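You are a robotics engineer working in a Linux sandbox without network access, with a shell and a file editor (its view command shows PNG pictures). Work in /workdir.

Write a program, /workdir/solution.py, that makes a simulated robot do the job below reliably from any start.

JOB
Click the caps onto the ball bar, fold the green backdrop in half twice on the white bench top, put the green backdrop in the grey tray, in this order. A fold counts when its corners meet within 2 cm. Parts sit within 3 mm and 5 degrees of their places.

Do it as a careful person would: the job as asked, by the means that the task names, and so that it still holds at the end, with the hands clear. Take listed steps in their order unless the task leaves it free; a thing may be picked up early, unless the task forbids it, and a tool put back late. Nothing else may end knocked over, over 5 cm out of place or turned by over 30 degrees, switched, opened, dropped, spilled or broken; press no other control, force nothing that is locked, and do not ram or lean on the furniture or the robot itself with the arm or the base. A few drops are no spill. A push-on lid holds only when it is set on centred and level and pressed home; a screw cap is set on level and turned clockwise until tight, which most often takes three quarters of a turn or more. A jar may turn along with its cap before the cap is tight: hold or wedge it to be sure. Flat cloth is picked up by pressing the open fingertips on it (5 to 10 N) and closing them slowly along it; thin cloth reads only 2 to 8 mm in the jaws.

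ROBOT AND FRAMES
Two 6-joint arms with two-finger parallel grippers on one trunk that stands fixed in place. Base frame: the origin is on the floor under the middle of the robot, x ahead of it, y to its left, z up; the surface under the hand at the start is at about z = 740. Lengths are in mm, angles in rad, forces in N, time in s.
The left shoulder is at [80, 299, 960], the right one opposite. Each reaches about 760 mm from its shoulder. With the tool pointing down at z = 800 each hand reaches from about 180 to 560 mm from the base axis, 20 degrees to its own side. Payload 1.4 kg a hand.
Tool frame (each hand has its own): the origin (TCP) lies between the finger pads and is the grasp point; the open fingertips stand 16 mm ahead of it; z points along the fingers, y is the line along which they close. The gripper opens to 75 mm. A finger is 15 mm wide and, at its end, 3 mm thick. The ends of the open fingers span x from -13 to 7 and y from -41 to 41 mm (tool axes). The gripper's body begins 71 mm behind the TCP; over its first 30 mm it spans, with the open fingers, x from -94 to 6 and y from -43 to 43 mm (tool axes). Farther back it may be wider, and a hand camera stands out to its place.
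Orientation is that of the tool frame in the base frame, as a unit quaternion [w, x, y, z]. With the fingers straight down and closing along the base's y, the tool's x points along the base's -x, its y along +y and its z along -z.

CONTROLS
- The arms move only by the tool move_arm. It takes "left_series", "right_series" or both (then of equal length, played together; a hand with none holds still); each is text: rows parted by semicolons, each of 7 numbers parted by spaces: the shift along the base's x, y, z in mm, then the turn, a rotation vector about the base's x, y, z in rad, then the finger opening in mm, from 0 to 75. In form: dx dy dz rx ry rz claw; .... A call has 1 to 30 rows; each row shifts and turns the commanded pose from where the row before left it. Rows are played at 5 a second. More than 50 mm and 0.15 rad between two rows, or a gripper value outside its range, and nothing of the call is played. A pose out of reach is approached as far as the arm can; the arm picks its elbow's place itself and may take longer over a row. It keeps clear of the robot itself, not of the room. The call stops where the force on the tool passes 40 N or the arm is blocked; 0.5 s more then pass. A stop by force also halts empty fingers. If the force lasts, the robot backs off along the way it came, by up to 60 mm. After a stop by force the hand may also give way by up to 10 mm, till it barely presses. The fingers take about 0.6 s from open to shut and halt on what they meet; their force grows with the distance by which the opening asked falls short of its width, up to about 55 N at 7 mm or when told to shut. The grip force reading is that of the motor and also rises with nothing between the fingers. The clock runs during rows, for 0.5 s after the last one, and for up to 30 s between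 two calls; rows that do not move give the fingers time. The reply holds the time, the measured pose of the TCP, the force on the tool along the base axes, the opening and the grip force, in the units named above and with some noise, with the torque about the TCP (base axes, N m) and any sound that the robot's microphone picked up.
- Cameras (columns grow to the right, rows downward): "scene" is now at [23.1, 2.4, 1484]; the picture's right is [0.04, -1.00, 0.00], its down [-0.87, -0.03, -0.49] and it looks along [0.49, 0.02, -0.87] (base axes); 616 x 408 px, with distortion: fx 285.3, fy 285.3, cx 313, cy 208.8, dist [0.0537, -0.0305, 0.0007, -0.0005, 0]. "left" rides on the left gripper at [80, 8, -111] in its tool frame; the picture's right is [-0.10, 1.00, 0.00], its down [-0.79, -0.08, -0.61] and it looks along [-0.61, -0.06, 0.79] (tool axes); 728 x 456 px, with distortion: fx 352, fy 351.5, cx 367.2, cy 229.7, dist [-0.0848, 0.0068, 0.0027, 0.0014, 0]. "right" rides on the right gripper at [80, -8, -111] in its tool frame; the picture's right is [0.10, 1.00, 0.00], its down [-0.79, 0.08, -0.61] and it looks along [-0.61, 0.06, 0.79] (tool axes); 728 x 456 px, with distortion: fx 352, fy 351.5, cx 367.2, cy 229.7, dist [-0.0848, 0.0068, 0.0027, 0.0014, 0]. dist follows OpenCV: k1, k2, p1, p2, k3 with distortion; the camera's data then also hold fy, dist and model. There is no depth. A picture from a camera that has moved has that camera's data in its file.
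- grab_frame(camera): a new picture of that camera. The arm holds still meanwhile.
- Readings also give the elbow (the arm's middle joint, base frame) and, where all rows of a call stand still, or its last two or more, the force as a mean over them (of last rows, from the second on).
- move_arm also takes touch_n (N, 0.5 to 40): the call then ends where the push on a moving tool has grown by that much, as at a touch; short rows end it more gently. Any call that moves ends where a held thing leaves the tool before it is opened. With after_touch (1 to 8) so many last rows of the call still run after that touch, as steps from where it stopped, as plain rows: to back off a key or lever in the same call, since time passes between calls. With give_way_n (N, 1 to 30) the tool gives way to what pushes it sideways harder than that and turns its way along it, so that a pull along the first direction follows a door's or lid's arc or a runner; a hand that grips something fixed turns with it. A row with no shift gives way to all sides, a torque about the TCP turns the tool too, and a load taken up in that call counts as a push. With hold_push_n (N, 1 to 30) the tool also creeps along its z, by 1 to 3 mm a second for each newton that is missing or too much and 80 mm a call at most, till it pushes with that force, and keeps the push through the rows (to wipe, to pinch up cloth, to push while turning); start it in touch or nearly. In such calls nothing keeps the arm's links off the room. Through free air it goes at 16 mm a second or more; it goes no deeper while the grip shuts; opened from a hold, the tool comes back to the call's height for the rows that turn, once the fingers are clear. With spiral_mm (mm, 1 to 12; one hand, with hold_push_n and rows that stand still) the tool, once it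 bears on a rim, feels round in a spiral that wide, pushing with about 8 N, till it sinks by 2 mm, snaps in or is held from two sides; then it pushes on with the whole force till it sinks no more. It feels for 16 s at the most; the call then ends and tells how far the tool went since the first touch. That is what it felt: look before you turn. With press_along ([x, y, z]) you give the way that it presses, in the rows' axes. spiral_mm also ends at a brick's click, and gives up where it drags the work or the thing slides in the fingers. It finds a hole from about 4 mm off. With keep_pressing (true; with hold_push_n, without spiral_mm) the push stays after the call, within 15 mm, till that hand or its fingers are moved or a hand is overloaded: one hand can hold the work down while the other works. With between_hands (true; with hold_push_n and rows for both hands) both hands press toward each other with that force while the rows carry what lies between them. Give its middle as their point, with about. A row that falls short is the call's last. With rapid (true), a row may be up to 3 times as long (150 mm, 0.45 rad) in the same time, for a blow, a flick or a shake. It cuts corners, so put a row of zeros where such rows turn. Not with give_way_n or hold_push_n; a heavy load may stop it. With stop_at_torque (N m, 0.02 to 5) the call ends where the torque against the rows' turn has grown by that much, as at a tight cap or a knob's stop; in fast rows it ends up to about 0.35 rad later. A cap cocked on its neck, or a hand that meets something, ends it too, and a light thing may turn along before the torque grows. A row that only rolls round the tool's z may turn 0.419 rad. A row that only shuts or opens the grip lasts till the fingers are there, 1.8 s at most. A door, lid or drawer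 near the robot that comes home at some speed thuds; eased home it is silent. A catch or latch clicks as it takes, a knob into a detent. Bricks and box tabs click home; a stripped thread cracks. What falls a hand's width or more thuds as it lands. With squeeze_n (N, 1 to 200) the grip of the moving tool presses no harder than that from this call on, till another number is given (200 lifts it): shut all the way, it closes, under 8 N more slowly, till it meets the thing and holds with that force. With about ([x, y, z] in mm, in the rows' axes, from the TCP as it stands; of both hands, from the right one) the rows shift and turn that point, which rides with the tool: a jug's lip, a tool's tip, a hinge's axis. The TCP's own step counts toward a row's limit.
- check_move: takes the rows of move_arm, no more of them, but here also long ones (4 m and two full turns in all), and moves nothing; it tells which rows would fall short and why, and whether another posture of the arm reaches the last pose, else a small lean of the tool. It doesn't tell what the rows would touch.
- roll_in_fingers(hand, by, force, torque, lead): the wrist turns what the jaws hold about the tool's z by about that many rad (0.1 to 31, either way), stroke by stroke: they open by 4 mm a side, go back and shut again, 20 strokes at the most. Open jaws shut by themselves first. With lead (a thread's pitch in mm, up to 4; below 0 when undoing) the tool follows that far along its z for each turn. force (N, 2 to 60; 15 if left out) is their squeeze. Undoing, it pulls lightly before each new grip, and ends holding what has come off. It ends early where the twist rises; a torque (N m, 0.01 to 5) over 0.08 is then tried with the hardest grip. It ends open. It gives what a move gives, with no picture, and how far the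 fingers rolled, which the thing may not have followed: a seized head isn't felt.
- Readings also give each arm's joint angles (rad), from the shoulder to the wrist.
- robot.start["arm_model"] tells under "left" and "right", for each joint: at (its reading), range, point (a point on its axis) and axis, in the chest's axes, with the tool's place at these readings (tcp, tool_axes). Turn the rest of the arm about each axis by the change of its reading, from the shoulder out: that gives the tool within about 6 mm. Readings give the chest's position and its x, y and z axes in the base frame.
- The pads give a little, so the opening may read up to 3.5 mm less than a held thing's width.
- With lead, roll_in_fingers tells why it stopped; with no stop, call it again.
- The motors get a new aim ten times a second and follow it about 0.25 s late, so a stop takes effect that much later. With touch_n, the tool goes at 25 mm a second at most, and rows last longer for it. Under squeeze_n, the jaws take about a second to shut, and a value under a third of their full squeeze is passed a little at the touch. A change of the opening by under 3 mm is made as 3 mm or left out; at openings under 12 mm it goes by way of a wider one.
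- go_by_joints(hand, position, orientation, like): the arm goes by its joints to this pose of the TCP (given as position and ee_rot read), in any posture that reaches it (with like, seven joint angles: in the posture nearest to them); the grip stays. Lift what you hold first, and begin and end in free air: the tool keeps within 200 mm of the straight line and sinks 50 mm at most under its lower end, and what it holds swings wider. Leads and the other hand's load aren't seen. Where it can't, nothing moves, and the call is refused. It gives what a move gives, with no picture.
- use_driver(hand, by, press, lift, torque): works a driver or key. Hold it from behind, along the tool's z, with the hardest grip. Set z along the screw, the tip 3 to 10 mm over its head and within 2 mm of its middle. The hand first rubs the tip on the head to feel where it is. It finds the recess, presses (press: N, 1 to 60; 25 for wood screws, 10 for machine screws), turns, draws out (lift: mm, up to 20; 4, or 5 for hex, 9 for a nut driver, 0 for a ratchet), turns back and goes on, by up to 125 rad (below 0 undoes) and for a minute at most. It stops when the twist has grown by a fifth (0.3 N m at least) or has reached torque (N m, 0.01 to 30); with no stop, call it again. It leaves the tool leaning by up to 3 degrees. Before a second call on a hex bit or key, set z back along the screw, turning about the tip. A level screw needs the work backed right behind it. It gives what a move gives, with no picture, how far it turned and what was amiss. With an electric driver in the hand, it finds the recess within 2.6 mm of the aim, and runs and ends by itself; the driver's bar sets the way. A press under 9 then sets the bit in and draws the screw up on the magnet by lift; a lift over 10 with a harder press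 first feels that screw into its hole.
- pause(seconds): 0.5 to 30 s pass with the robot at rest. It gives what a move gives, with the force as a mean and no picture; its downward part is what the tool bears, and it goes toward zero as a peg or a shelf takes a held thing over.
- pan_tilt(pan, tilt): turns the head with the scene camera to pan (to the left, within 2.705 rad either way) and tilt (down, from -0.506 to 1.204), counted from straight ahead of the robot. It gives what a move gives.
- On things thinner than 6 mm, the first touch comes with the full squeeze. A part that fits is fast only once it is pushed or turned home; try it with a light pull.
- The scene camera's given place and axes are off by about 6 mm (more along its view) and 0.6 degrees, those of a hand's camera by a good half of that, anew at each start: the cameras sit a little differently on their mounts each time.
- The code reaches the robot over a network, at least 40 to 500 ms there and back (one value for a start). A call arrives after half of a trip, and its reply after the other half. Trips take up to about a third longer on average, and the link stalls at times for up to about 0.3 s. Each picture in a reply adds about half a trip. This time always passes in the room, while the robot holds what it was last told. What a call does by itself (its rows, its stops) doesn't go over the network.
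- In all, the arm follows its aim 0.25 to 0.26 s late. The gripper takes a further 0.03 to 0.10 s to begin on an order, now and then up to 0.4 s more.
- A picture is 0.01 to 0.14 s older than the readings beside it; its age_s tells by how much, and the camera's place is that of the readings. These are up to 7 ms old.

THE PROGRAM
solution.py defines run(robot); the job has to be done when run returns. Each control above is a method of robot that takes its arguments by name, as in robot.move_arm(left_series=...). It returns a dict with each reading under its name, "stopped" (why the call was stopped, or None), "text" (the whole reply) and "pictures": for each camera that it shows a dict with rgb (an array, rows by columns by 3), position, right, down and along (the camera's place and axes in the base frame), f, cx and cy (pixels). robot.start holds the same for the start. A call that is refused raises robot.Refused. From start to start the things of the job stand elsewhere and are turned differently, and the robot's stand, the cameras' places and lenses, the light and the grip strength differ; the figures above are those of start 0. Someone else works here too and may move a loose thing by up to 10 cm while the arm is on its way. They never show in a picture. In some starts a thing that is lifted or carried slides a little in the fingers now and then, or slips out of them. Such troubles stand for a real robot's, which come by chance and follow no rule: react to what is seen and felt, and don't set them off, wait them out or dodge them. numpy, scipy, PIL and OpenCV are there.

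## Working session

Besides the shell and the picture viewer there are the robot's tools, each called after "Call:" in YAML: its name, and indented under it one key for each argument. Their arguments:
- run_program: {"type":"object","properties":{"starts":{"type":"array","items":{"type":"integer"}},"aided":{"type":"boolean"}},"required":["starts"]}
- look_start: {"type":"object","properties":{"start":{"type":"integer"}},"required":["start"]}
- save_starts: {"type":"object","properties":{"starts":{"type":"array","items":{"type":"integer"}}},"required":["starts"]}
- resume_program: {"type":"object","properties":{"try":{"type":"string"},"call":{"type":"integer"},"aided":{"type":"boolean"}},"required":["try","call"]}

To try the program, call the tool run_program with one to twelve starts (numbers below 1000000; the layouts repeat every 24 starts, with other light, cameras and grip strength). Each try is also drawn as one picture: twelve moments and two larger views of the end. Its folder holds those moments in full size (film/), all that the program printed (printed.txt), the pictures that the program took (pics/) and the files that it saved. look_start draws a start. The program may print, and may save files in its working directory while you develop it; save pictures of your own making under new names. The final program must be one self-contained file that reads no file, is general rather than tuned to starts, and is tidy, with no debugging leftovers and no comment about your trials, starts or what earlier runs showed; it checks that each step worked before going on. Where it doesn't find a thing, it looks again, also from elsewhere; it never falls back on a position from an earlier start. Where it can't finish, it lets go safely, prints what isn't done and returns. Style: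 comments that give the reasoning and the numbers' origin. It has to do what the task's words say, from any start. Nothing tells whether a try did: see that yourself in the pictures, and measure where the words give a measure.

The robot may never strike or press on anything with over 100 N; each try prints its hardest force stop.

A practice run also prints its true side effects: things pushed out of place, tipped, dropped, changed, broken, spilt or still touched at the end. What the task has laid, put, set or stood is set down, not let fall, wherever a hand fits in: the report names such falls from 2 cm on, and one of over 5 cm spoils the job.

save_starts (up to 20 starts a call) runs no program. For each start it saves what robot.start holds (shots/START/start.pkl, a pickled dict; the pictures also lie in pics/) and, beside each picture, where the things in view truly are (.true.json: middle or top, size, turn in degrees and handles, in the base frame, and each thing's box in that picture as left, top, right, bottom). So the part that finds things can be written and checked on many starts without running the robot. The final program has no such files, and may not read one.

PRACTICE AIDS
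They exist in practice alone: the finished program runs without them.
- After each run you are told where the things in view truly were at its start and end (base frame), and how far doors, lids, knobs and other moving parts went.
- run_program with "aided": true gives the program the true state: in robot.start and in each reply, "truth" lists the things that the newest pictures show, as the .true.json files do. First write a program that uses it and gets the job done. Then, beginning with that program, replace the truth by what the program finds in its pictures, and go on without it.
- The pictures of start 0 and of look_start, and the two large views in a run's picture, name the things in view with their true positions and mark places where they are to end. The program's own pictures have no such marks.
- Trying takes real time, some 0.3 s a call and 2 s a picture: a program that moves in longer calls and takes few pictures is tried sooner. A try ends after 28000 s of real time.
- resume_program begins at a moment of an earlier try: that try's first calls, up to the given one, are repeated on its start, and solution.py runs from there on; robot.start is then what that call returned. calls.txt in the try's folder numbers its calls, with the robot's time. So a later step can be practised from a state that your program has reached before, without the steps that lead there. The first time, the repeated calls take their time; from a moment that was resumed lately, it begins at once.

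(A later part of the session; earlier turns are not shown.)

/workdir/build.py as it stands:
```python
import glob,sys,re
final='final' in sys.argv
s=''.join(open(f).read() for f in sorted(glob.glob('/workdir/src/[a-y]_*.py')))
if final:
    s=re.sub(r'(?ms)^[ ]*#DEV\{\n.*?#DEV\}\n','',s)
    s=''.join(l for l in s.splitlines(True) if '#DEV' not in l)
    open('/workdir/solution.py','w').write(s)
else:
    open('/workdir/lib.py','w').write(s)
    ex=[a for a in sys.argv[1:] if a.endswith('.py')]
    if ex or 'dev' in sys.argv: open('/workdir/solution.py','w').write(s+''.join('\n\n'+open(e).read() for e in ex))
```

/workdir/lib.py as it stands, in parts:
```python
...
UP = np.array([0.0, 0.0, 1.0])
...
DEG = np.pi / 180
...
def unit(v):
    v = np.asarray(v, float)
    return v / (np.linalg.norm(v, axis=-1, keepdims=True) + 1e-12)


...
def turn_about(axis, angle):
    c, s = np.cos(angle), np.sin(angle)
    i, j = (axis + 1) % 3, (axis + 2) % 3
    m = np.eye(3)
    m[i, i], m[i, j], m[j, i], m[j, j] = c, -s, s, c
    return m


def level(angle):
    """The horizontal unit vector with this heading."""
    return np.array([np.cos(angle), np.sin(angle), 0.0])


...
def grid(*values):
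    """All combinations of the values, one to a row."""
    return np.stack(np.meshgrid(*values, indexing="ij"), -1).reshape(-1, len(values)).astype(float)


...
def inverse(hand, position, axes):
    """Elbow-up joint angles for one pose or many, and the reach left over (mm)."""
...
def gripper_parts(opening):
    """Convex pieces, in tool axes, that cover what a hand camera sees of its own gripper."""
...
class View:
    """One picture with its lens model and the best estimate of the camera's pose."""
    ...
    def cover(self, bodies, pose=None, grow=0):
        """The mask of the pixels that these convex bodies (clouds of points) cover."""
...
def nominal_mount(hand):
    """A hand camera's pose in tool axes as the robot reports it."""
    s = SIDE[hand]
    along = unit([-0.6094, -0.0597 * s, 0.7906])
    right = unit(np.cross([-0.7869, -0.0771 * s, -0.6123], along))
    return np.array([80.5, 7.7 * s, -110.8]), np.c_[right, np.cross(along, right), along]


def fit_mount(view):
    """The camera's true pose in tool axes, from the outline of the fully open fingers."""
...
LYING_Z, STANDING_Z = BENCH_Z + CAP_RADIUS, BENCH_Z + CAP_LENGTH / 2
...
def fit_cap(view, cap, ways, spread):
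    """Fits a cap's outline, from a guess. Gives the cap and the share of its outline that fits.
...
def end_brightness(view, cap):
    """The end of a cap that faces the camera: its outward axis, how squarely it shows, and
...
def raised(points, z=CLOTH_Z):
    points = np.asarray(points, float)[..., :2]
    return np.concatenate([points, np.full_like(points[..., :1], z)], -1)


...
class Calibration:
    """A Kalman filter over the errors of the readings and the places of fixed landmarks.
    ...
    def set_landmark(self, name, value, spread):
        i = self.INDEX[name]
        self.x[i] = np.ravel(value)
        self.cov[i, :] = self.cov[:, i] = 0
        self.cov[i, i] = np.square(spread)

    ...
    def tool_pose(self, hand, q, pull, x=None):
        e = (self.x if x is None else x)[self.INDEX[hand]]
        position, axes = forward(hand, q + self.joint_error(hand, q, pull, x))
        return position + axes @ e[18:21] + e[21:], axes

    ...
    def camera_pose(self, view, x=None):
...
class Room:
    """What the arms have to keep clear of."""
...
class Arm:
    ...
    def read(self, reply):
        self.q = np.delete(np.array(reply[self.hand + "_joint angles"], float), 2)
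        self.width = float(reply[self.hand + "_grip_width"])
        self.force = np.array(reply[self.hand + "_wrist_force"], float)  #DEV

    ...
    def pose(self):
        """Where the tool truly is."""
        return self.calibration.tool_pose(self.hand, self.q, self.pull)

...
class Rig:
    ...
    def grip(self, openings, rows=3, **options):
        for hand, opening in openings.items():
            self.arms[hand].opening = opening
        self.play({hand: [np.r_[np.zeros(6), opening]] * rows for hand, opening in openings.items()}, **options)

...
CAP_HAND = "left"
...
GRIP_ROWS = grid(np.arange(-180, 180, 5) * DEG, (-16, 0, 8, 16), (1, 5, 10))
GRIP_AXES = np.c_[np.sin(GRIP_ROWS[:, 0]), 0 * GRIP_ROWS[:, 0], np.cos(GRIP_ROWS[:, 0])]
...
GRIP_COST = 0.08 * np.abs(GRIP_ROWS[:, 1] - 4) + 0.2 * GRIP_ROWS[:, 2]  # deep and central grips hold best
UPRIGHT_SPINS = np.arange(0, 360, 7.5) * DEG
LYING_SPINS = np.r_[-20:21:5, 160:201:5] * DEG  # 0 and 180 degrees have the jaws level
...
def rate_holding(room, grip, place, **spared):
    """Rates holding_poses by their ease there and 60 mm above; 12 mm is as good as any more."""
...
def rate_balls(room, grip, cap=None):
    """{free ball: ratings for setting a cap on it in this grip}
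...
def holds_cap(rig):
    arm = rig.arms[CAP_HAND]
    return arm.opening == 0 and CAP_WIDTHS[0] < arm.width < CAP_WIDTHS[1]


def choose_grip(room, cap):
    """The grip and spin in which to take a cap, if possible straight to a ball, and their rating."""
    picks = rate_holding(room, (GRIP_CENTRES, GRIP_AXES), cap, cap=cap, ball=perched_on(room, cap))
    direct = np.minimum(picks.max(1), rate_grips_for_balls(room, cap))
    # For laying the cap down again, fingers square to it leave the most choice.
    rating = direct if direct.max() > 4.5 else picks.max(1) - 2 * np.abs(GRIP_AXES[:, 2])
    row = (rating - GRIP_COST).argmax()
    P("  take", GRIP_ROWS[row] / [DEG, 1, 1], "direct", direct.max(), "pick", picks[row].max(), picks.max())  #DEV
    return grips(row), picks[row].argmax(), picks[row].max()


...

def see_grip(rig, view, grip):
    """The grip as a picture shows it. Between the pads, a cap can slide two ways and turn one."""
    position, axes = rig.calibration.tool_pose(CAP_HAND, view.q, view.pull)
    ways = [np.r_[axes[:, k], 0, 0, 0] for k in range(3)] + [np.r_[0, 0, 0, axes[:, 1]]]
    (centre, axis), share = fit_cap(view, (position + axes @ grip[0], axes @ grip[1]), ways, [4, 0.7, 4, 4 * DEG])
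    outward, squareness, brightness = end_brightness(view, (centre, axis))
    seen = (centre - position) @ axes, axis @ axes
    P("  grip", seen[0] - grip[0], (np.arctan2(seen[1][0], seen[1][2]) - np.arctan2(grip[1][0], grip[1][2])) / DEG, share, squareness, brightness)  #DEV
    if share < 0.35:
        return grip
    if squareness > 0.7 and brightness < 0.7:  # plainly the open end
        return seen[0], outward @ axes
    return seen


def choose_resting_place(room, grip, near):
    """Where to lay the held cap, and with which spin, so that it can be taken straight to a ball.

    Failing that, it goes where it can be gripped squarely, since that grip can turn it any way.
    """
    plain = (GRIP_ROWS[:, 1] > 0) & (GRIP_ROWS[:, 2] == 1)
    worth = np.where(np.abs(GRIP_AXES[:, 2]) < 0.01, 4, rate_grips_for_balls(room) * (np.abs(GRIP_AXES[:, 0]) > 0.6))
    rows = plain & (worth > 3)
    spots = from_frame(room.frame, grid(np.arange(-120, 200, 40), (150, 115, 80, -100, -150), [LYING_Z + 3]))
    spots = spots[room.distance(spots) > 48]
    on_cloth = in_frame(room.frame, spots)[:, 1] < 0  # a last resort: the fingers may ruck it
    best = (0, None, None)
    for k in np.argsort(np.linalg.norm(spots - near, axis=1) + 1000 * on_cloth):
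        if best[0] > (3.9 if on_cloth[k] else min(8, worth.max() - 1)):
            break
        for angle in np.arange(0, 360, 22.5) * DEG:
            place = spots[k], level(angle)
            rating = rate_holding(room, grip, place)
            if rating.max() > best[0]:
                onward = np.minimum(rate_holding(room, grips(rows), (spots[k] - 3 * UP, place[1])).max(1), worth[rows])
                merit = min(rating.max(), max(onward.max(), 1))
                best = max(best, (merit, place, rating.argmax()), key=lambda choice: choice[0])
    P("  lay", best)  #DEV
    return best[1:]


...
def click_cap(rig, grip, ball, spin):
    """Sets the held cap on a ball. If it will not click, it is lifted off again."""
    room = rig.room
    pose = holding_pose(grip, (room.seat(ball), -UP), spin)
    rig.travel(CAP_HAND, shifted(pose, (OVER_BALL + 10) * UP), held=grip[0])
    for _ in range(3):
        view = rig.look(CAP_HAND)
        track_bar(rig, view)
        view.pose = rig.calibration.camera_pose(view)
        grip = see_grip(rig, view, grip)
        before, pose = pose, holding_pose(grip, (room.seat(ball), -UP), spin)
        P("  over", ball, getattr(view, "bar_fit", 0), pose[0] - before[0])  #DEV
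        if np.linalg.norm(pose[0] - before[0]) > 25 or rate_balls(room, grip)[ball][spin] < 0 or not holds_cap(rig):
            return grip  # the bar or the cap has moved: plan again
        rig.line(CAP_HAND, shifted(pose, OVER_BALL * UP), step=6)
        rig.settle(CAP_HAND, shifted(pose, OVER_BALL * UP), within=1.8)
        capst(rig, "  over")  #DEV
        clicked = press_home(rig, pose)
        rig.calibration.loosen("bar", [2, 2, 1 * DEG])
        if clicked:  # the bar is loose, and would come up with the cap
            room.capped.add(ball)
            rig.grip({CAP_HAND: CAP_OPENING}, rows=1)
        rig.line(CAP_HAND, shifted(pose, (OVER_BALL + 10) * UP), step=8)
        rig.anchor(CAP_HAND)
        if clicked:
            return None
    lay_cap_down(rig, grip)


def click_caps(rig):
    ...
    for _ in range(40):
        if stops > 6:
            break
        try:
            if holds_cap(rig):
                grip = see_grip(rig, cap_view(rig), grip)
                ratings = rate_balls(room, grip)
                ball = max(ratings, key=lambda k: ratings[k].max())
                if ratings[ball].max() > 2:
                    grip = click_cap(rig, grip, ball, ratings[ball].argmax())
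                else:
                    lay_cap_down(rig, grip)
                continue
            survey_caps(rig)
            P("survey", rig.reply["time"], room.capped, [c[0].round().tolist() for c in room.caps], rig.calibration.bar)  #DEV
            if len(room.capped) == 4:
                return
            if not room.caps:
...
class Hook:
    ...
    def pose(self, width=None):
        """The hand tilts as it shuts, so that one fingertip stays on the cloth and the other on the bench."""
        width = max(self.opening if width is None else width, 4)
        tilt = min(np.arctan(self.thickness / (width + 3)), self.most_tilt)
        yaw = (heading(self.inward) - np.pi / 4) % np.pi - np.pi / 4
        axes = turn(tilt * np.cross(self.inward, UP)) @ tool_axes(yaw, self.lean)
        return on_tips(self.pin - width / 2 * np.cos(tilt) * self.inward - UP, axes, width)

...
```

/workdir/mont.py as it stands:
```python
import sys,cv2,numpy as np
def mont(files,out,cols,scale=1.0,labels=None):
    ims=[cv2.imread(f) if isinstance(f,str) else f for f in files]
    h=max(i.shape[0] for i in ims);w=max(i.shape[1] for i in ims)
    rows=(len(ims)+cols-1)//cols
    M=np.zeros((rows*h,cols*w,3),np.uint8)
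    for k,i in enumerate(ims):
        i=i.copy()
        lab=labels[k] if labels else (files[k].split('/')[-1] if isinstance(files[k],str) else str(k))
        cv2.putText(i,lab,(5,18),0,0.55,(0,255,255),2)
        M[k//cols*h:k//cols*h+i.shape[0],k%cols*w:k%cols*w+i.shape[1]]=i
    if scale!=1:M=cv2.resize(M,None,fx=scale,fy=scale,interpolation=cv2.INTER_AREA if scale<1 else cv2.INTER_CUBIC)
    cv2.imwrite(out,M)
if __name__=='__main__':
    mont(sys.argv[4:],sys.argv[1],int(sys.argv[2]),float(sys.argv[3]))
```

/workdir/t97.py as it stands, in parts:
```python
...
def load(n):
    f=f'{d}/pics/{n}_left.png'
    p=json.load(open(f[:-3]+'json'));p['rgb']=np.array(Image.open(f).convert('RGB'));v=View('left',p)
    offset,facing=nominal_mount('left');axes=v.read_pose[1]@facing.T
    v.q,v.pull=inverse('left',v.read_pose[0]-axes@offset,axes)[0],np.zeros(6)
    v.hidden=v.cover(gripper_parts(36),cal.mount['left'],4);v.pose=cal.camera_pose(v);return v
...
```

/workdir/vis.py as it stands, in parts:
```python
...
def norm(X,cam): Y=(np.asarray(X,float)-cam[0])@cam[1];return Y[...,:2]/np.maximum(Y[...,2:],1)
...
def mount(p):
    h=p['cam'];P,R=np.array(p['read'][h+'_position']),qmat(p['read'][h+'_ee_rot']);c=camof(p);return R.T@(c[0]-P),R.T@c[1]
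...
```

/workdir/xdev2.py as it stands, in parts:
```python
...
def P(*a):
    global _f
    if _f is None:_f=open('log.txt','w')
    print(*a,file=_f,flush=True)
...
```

```bash
cd /workdir && python3 - <<'EOF'
p='src/d_caps.py'
s=open(p).read()

old=s[s.index('def see_grip(rig, view, grip):'):s.index('def choose_resting_place(')]
new='''def see_grip(rig, view, grip):
    """The grip as a picture shows it. Between the pads, a cap can slide two ways and turn one."""
    position, axes = rig.calibration.tool_pose(CAP_HAND, view.q, view.pull)
    ways = [np.r_[axes[:, k], 0, 0, 0] for k in range(3)] + [np.r_[0, 0, 0, axes[:, 1]]]

    def fit(cap):
        return fit_cap(view, cap, ways, [4, 0.7, 4, 4 * DEG])

    cap, share = fit((position + axes @ grip[0], axes @ grip[1]))
    # A fit follows only about 8 mm, so it is also begun from where a cap that has slipped would be.
    guesses = [(position + axes @ (grip[0] + [x, 0, z]), axes @ turn_about(1, angle) @ grip[1])
               for x, z, angle in grid((-10, 0, 10), (0, 14), np.arange(-45, 46, 15) * DEG)]
    slipped = max((fit(fit(guess)[0]) for guess in guesses), key=lambda found: found[1])
    P("  slipped?", round(share, 2), round(slipped[1], 2))  #DEV
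    if slipped[1] > max(share + 0.15, 0.5):
        cap, share = slipped
    if share < 0.35:
        return grip
    outward, squareness, brightness = end_brightness(view, cap)
    plainly_open = squareness > 0.7 and brightness < 0.7
    return (cap[0] - position) @ axes, (outward if plainly_open else cap[1]) @ axes


def is_firm(grip):
    """With its axis out at the fingertips (16 mm), a cap would turn over in the jaws when it is pressed."""
    return np.linalg.norm(np.cross(*grip)) < 14


'''
s=s.replace(old,new)

s=s.replace('''    # For laying the cap down again, fingers square to it leave the most choice.
    rating = direct if direct.max() > 4.5 else picks.max(1) - 2 * np.abs(GRIP_AXES[:, 2])
''','''    # For laying the cap down again, fingers square to it leave the most choice.
    rating = direct if direct.max() > 4.5 else picks.max(1) - 2 * np.abs(GRIP_AXES[:, 2]) - 7 * ~CAN_LIE
''')
s=s.replace('''UPRIGHT_SPINS =''','''# In other grips, the gripper's body or its camera would meet the bench before a lying cap does.
CAN_LIE = np.abs(np.round(GRIP_ROWS[:, 0] / DEG) % 180 - 100) <= 45
UPRIGHT_SPINS =''',1)

s=s.replace('''    P("  lay", best)  #DEV
    return best[1:]
''','''    if best[1] is None:  # it has turned too far in the jaws to be laid flat, so it is stood on end
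        places = [(raised(spot, STANDING_Z + 3), way) for spot in spots[~on_cloth] for way in (-UP, UP)]
        ratings = [(rate_holding(room, grip, place), place) for place in places]
        best = max([best] + [(r.max(), place, r.argmax()) for r, place in ratings], key=lambda choice: choice[0])
    P("  lay", best)  #DEV
    return best[1:]
''')
s=s.replace('''        if np.linalg.norm(pose[0] - before[0]) > 25 or rate_balls(room, grip)[ball][spin] < 0 or not holds_cap(rig):
''','''        held = holds_cap(rig) and is_firm(grip)
        if np.linalg.norm(pose[0] - before[0]) > 25 or rate_balls(room, grip)[ball][spin] < 0 or not held:
''')
s=s.replace("                if ratings[ball].max() > 2:\n","                if ratings[ball].max() > 2 and is_firm(grip):\n")
open(p,'w').write(s)
EOF
python3 build.py xdev2.py >/dev/null
cat > t98.py <<'EOF'
import glob,json,pickle,time,sys,types
from multiprocessing import Pool
from PIL import Image
from lib import *
import solution
def pic(f):
    p=json.load(open(f[:-3]+'json'));p['rgb']=np.array(Image.open(f).convert('RGB'));return View('left',p)
def row(g):
    a=np.arctan2(g[1][0],g[1][2]);b=g[0][0]/(g[1][0]+1e-9);return np.round([a/DEG,b,g[0][2]-b*g[1][2]]).astype(int).tolist()
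def G(a,b,z):
    ax=np.array([np.sin(a*DEG),0,np.cos(a*DEG)]);return np.array([0,0,z])+b*ax,ax
def one(d):
    cal=Calibration();cal.mount['left']=fit_mount(pic(d+'/pics/000_left.png'))[0];rig=types.SimpleNamespace(calibration=cal);out=[]
    for f in sorted(glob.glob(d+'/pics/*_left.png'))[5:]:
        v=pic(f)
        if v.red.sum()<6000:continue
        offset,facing=nominal_mount('left');axes=v.read_pose[1]@facing.T
        v.q,v.pull=inverse('left',v.read_pose[0]-axes@offset,axes)[0],np.zeros(6)
        v.hidden=v.cover(gripper_parts(36),cal.mount['left'],4);v.pose=cal.camera_pose(v)
        position,axes=cal.tool_pose('left',v.q,v.pull)
        ways=[np.r_[axes[:,k],0,0,0] for k in range(3)]+[np.r_[0,0,0,axes[:,1]]]
        fit=lambda c:fit_cap(v,c,ways,[4,0.7,4,4*DEG])
        # nominal grips as the planner would have had them
        res=[]
        for a in np.arange(-90,90,10):
            for b in (-12,0,8,16):
                for z in (1,10):
                    g=G(a,b,z);c,s=fit((position+axes@g[0],axes@g[1]));res.append((s,c))
        s,c=max(res,key=lambda r:r[0])
        if s<0.3:continue
        g=((c[0]-position)@axes,c[1]@axes);t=time.time();g2=see_grip(rig,v,g)
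        moved=np.linalg.norm(g2[0]-g[0])>4 or abs(g2[1]@g[1])<np.cos(7*DEG)
        out.append(f"{f[-12:-9]} {s:.2f} {row(g)}"+(f" ->{row(g2)}" if moved else "")+("" if is_firm(g2) else " LOOSE"))
        if '241' in d and f[-12:-9] in('107','111','126','152'):out.append('   from nominal '+str(row(see_grip(rig,v,G(-45,8,1) if f[-12:-9]<'120' else G(-70,-6,21)))))
    return d[-3:]+': '+' | '.join(out)
if __name__=='__main__':
    with Pool(4) as p:
        for r in p.imap(one,sorted(glob.glob('runs/222_*'))):print(r,flush=True)
EOF
nproc; timeout 200 python3 t98.py
```

```text
2
multiprocessing.pool.RemoteTraceback: 
"""
Traceback (most recent call last):
  File "/workdir/t98.py", line 31, in one
    g=((c[0]-position)@axes,c[1]@axes);t=time.time();g2=see_grip(rig,v,g)
                                                        ~~~~~~~~^^^^^^^^^
  File "/workdir/lib.py", line 1779, in see_grip
    P("  slipped?", round(share, 2), round(slipped[1], 2))  #DEV
    ^
NameError: name 'P' is not defined. Did you mean: 'UP'?
"""

The above exception was the direct cause of the following exception:

Traceback (most recent call last):
  File "/workdir/t98.py", line 38, in <module>
    for r in p.imap(one,sorted(glob.glob('runs/222_*'))):print(r,flush=True)
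             ~~~~~~^^^^^^^^^^^^^^^^^^^^^^^^^^^^^^^^^^^^^
NameError: name 'P' is not defined
```

```bash
cd /workdir && sed -i 's/^import solution$/import lib;lib.P=lambda *a:None/; s/Pool(4)/Pool(2)/' t98.py && OMP_NUM_THREADS=1 timeout 200 python3 t98.py
```

```text
240: 049 0.48 [46, -6, 39] ->[82, -7, 46] LOOSE | 056 0.39 [82, 0, 1] | 075 0.84 [61, -14, 49] LOOSE | 085 0.58 [59, 7, 1] | 090 0.54 [76, 6, 7] | 127 0.47 [-31, -3, 17] | 131 0.62 [-32, -3, 16] | 164 0.55 [-29, 0, 11] | 168 0.54 [-42, 5, 3] | 200 0.53 [-42, 3, 3] | 230 0.54 [-31, 2, 9] | 233 0.55 [-33, 3, 9]
241: 045 0.52 [45, 5, 33] ->[90, 1, 45] LOOSE | 053 0.54 [-90, 0, 0] | 072 0.51 [50, 13, 27] ->[91, 8, 45] LOOSE | 080 0.61 [-86, -8, 0] | 107 0.67 [-72, -6, 21] LOOSE |    from nominal [-70, -7, 21] | 111 0.75 [-71, -6, 21] LOOSE |    from nominal [-70, -7, 21] | 126 0.65 [-99, -4, 22] LOOSE |    from nominal [-103, -5, 21] | 152 0.68 [62, 5, 19] LOOSE |    from nominal [-118, -5, 19] | 175 0.35 [50, 25, 2] ->[50, 44, 2] | 182 0.38 [48, -2, 2]
242: 064 0.64 [-53, 9, 8] | 068 0.62 [-51, 9, 8] | 092 0.56 [64, 9, 33] ->[90, 6, 45] LOOSE | 100 0.60 [-90, -6, 0] | 126 0.51 [-49, 10, 1] | 129 0.47 [-41, 6, 1] | 155 0.75 [-84, 6, 39] LOOSE | 162 0.49 [-88, 6, 1] | 195 0.44 [-30, 6, 5] | 199 0.52 [-51, 8, -4] | 231 0.70 [-45, -10, 3] | 261 0.58 [62, 8, 2] | 265 0.59 [60, 7, 4]
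243: 047 0.31 [-60, -9, 3] | 057 0.63 [60, 5, 12] | 061 0.63 [59, 5, 12] | 096 0.42 [-38, 17, 2] | 101 0.51 [-29, 6, 3] | 123 0.43 [49, 21, 19] ->[103, 14, 45] LOOSE | 131 0.61 [-76, -6, 2] | 156 0.58 [-81, 19, 21] LOOSE | 183 0.43 [-40, -4, 12] | 187 0.66 [-32, -9, 18] | 217 0.54 [-50, 7, 2] | 221 0.53 [-48, 6, 2]
244: 052 0.55 [-23, 13, 7] | 057 0.55 [-48, 16, 2] | 081 0.93 [-92, -4, 42] LOOSE | 089 0.61 [-88, -7, 1] | 118 0.51 [-46, 13, 2] | 121 0.51 [-38, 9, 2] | 151 0.66 [-79, -2, 13] | 179 0.49 [-43, 6, 6] | 183 0.57 [-29, -1, 13] | 210 0.51 [-54, 17, 7] | 213 0.57 [-25, 18, 10]
245: 056 0.60 [61, 8, 2] | 061 0.60 [62, 8, 2] | 093 0.65 [-56, -1, 8] | 097 0.72 [-51, -1, 11] | 122 0.64 [48, -13, 54] ->[62, -12, 58] LOOSE | 130 0.66 [63, 9, 11] | 133 0.65 [63, 8, 11] | 161 0.63 [-47, -1, 5] | 166 0.62 [-49, -2, 3]
246: 059 0.38 [41, -3, 44] ->[96, -7, 58] LOOSE | 068 0.51 [-79, 15, 9] | 101 0.63 [-31, -6, 15] | 104 0.66 [-50, -1, 5] | 130 0.31 [74, 8, 16] ->[65, -5, 55] LOOSE | 137 0.75 [67, 18, 5] | 141 0.74 [65, 19, 4] | 163 0.31 [60, -3, 24] ->[71, -15, 58] LOOSE | 169 0.65 [60, 8, 11] | 173 0.66 [61, 8, 11] | 202 0.70 [-50, -9, 1] | 218 0.72 [57, -14, 46] LOOSE | 232 0.60 [60, 9, 0] | 237 0.56 [61, 8, 2]
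247: 047 0.30 [37, 30, -6] | 055 0.43 [-49, 20, 3] | 059 0.53 [-46, 16, 0] | 084 0.52 [44, 5, 33] ->[90, 1, 45] LOOSE | 091 0.55 [-90, -1, 1] | 134 0.52 [-31, -3, 7] | 139 0.51 [-47, 3, -3] | 165 0.60 [-48, 1, 0] | 189 0.58 [60, 7, 1] | 192 0.53 [73, 5, 7] | 227 0.53 [-46, 8, 1] | 231 0.53 [-39, 7, 3]
248: 047 0.86 [65, -4, 53] LOOSE | 056 0.72 [64, 15, 8] | 060 0.74 [66, 16, 9] | 086 0.49 [-70, 6, 33] ->[-80, 9, 41] LOOSE | 119 0.55 [-40, 10, 6] | 124 0.56 [-47, 9, 4] | 157 0.57 [-44, 21, 6] | 160 0.57 [-49, 18, 5] | 197 0.64 [-44, -4, 6] | 213 0.32 [64, 10, 17] LOOSE | 222 0.51 [67, 18, 16] LOOSE | 225 0.50 [59, 18, 11] | 238 0.62 [66, 18, 14]
249: 044 0.70 [64, -6, 56] LOOSE | 053 0.72 [62, 14, 10] | 057 0.72 [64, 14, 11] | 082 0.89 [-91, -3, 43] LOOSE | 090 0.52 [88, 0, 0] | 117 0.33 [-39, 19, 3] | 121 0.52 [-30, 9, 4] | 148 0.58 [-59, 17, 5] | 152 0.58 [-51, 19, 7] | 190 0.66 [-65, -5, 16] LOOSE | 213 0.54 [-32, -2, 10] | 229 0.65 [56, -17, 52] LOOSE | 238 0.60 [59, 8, 3] | 241 0.60 [61, 8, 4]
250: 052 0.33 [77, 12, 15] ->[73, -2, 60] LOOSE | 062 0.74 [65, 17, 10] | 067 0.72 [64, 17, 9] | 090 0.95 [-79, 2, 44] LOOSE | 097 0.50 [-83, 6, 3] | 115 0.89 [92, 11, 45] LOOSE | 122 0.46 [-78, -2, 3] | 146 0.32 [-51, 7, 1] | 150 0.55 [-25, -4, 15] | 179 0.60 [-49, 12, 9] | 184 0.60 [-53, 11, 7] | 212 0.39 [-26, -3, 12] | 215 0.53 [-41, 5, 2]
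251: 045 0.44 [56, 14, 28] ->[87, 10, 46] LOOSE | 053 0.58 [-89, -9, 3] | 079 0.62 [-42, 14, 12] | 083 0.63 [-42, 13, 12] | 114 0.50 [-71, 1, 2] | 132 0.31 [29, 40, -9] ->[0, -6057, 6109] LOOSE | 150 0.87 [10, 37, 10] | 156 0.37 [-60, 12, 17] LOOSE | 160 0.46 [6, 10, -10] | 181 0.38 [57, 19, 13] ->[42, 43, 1] | 189 0.48 [50, -4, 6] | 224 0.64 [-30, -18, 17] | 253 0.40 [-51, 14, 3] | 256 0.55 [-43, 15, 4]
```

```bash
cd /workdir && python3 - <<'EOF'
p='src/d_caps.py'
s=open(p).read()
old=s[s.index('    # A fit follows only about 8 mm'):s.index('    if share < 0.35:\n        return grip')]
new='''    # A fit follows only about 8 mm, so it is also begun from where a cap that has slipped would be.
    # Only fits that show the cap's side count: its round end alone fits at almost any angle.
    least = max(share + 0.15, 0.58)
    for x, z, angle in grid((-10, 0, 10), (0, 14), np.arange(-45, 46, 15) * DEG):
        slipped, met = fit(fit((position + axes @ (grip[0] + [x, 0, z]), axes @ turn_about(1, angle) @ grip[1]))[0])
        if met > least and abs(unit(slipped[0] - view.pose[0]) @ slipped[1]) < 0.88:
            P("  slipped", round(share, 2), round(met, 2))  #DEV
            cap, share, least = slipped, met, met
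'''
s=s.replace(old,new)
open(p,'w').write(s)
EOF
python3 build.py xdev2.py >/dev/null
cat > t99.py <<'EOF'
from t98 import *
L={240:[127,131,164,168,200,230,233],241:[107,111],242:[64,68,126,129,195,199,231],243:[96,101,183,187,217,221],244:[52,57,118,121,179,183,210,213],245:[93,97,161,166],246:[101,104,202],247:[55,59,134,139,165,227,231],248:[119,124,157,160,197],249:[117,121,148,152,190,213],250:[146,150,179,184,212,215],251:[79,83,224,253,256]}
def two(k):
    d=f'runs/222_start{k}';cal=Calibration();cal.mount['left']=fit_mount(pic(d+'/pics/000_left.png'))[0];rig=types.SimpleNamespace(calibration=cal);out=[]
    for n in L[k]:
        v=pic(f'{d}/pics/{n:03d}_left.png')
        offset,facing=nominal_mount('left');axes=v.read_pose[1]@facing.T
        v.q,v.pull=inverse('left',v.read_pose[0]-axes@offset,axes)[0],np.zeros(6)
        v.hidden=v.cover(gripper_parts(36),cal.mount['left'],4);v.pose=cal.camera_pose(v)
        log=[];lib.P=lambda *a:log.append([float(x) for x in a[1:]]);t=time.time();g=see_grip(rig,v,G(-45,8,1))
        if log or not is_firm(g):out.append(f'{n} {log[-1:]} {row(g)} firm={is_firm(g)}')
    return k,out,round(time.time()-t,1)
if __name__=='__main__':
    with Pool(2) as p:
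        for r in p.imap(two,L):print(*r,flush=True)
EOF
OMP_NUM_THREADS=1 timeout 100 python3 t99.py; P=runs/222_start249/pics; python3 mont.py m.png 3 0.55 $P/190_left.png runs/222_start248/pics/222_left.png runs/222_start251/pics/150_left.png
```

```text
240 [] 0.5
241 ['107 [[0.0, 0.66]] [-70, -7, 21] firm=False', '111 [[0.74, 0.74]] [-70, -7, 21] firm=False'] 0.4
242 [] 0.4
243 [] 0.5
244 [] 0.4
245 [] 0.4
246 [] 0.4
247 [] 0.4
248 [] 0.4
249 ['190 [[0.63, 0.64]] [115, 5, 17] firm=False'] 0.5
250 [] 0.5
251 [] 0.5
```

View /workdir/m.png

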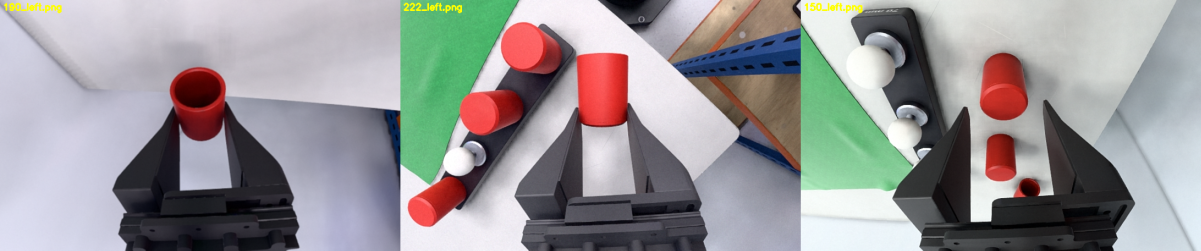

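```bash
cd /workdir && cat > t100.py <<'EOF'
from t98 import *
lib.P=print
np.set_printoptions(precision=1,suppress=True)
st='runs/224_start241/caps3.pkl'
cal=Calibration();cal.__dict__.update(pickle.load(open(st,'rb'))[0])
room=Room(cal);room.__dict__.update(pickle.load(open(st+'.room','rb')))
cal.set_landmark('bar',np.array([427.,273,-8*DEG]),[1,1,.01])
others=[(np.array([468.,438,759]),level(-np.pi/2)),(np.array([640.,235,759]),level(0)),(np.array([640.,424,759]),level(0.5))]
for spot in ([505,374],[330,400],[560,400],[400,480]):
  for ax in (UP,-UP):
    cap=(np.array([*spot,STANDING_Z]),ax);room.caps=others+[cap]
    g,spin,r=choose_grip(room,cap);room.caps=others
    if ax[2]>0:choose_resting_place(room,g,cap[0])
for g in (G(-70,-7,21),G(-118,-5,19),G(-133,2,1),G(-10,0,10)):
    t=time.time();choose_resting_place(room,g,np.array([530,290,850.]));print(row(g),round(time.time()-t,1))
EOF
timeout 120 python3 t100.py 2>&1 | cut -c1-170; python3 build.py final && python3 chk.py | grep -v "unused local" | head -3; python3 -c "import solution; print('ok')"
```

```text
unused top []
unused attrs []
max len 120 []
ok
```

```bash
cd /workdir && sed -i 's/for spot in (\[505,374\],.*/for spot in ([505,374],):/; s/for g in (G(-70,-7,21),G(-118,-5,19),G(-133,2,1),G(-10,0,10)):/for g in (G(-133,2,1),G(-118,-5,19)):/' t100.py && OMP_NUM_THREADS=1 timeout 70 python3 -u t100.py 2>&1 | cut -c1-170
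```

```text
  take [-125.  -16.    1.] direct -9.0 pick 11.94667450484728 11.991087939541647
  lay (np.float64(7.186886119096689), (array([309.9, 438.8, 762. ]), array([0.4, 0.9, 0. ])), np.int64(4))
  take [5. 0. 1.] direct 11.988176285024432 pick 11.953737740886528 11.991087939541647
  lay (np.float64(11.998308071788454), (array([389.9, 439. , 768. ]), array([0., 0., 1.])), np.int64(27))
[-133, 2, 1] 8.1
  lay (np.float64(10.806832261394423), (array([549.9, 439.6, 762. ]), array([ 0.4, -0.9,  0. ])), np.int64(6))
[-118, -5, 19] 7.3
```

```bash
cd /workdir && python3 build.py final && cp solution.py sol_v4.py && diff sol_v3.py solution.py; grep -c "DEV\|open(\|pickle" solution.py
```

```text
1461a1462,1463
> # In other grips, the gripper's body or its camera would meet the bench before a lying cap does.
> CAN_LIE = np.abs(np.round(GRIP_ROWS[:, 0] / DEG) % 180 - 100) <= 45
1627c1629
<     rating = direct if direct.max() > 4.5 else picks.max(1) - 2 * np.abs(GRIP_AXES[:, 2])
---
>     rating = direct if direct.max() > 4.5 else picks.max(1) - 2 * np.abs(GRIP_AXES[:, 2]) - 7 * ~CAN_LIE
1741,1743c1743,1754
<     (centre, axis), share = fit_cap(view, (position + axes @ grip[0], axes @ grip[1]), ways, [4, 0.7, 4, 4 * DEG])
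<     outward, squareness, brightness = end_brightness(view, (centre, axis))
<     seen = (centre - position) @ axes, axis @ axes
---
> 
>     def fit(cap):
>         return fit_cap(view, cap, ways, [4, 0.7, 4, 4 * DEG])
> 
>     cap, share = fit((position + axes @ grip[0], axes @ grip[1]))
>     # A fit follows only about 8 mm, so it is also begun from where a cap that has slipped would be.
>     # Only fits that show the cap's side count: its round end alone fits at almost any angle.
>     least = max(share + 0.15, 0.58)
>     for x, z, angle in grid((-10, 0, 10), (0, 14), np.arange(-45, 46, 15) * DEG):
>         slipped, met = fit(fit((position + axes @ (grip[0] + [x, 0, z]), axes @ turn_about(1, angle) @ grip[1]))[0])
>         if met > least and abs(unit(slipped[0] - view.pose[0]) @ slipped[1]) < 0.88:
>             cap, share, least = slipped, met, met
1746,1748c1757,1764
<     if squareness > 0.7 and brightness < 0.7:  # plainly the open end
<         return seen[0], outward @ axes
<     return seen
---
>     outward, squareness, brightness = end_brightness(view, cap)
>     plainly_open = squareness > 0.7 and brightness < 0.7
>     return (cap[0] - position) @ axes, (outward if plainly_open else cap[1]) @ axes
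> 
> 
> def is_firm(grip):
>     """With its axis out at the fingertips (16 mm), a cap would turn over in the jaws when it is pressed."""
>     return np.linalg.norm(np.cross(*grip)) < 14
1772a1789,1792
>     if best[1] is None:  # it has turned too far in the jaws to be laid flat, so it is stood on end
>         places = [(raised(spot, STANDING_Z + 3), way) for spot in spots[~on_cloth] for way in (-UP, UP)]
>         ratings = [(rate_holding(room, grip, place), place) for place in places]
>         best = max([best] + [(r.max(), place, r.argmax()) for r, place in ratings], key=lambda choice: choice[0])
1819c1839,1840
<         if np.linalg.norm(pose[0] - before[0]) > 25 or rate_balls(room, grip)[ball][spin] < 0 or not holds_cap(rig):
---
>         held = holds_cap(rig) and is_firm(grip)
>         if np.linalg.norm(pose[0] - before[0]) > 25 or rate_balls(room, grip)[ball][spin] < 0 or not held:
1845c1866
<                 if ratings[ball].max() > 2:
---
>                 if ratings[ball].max() > 2 and is_firm(grip):
0
```

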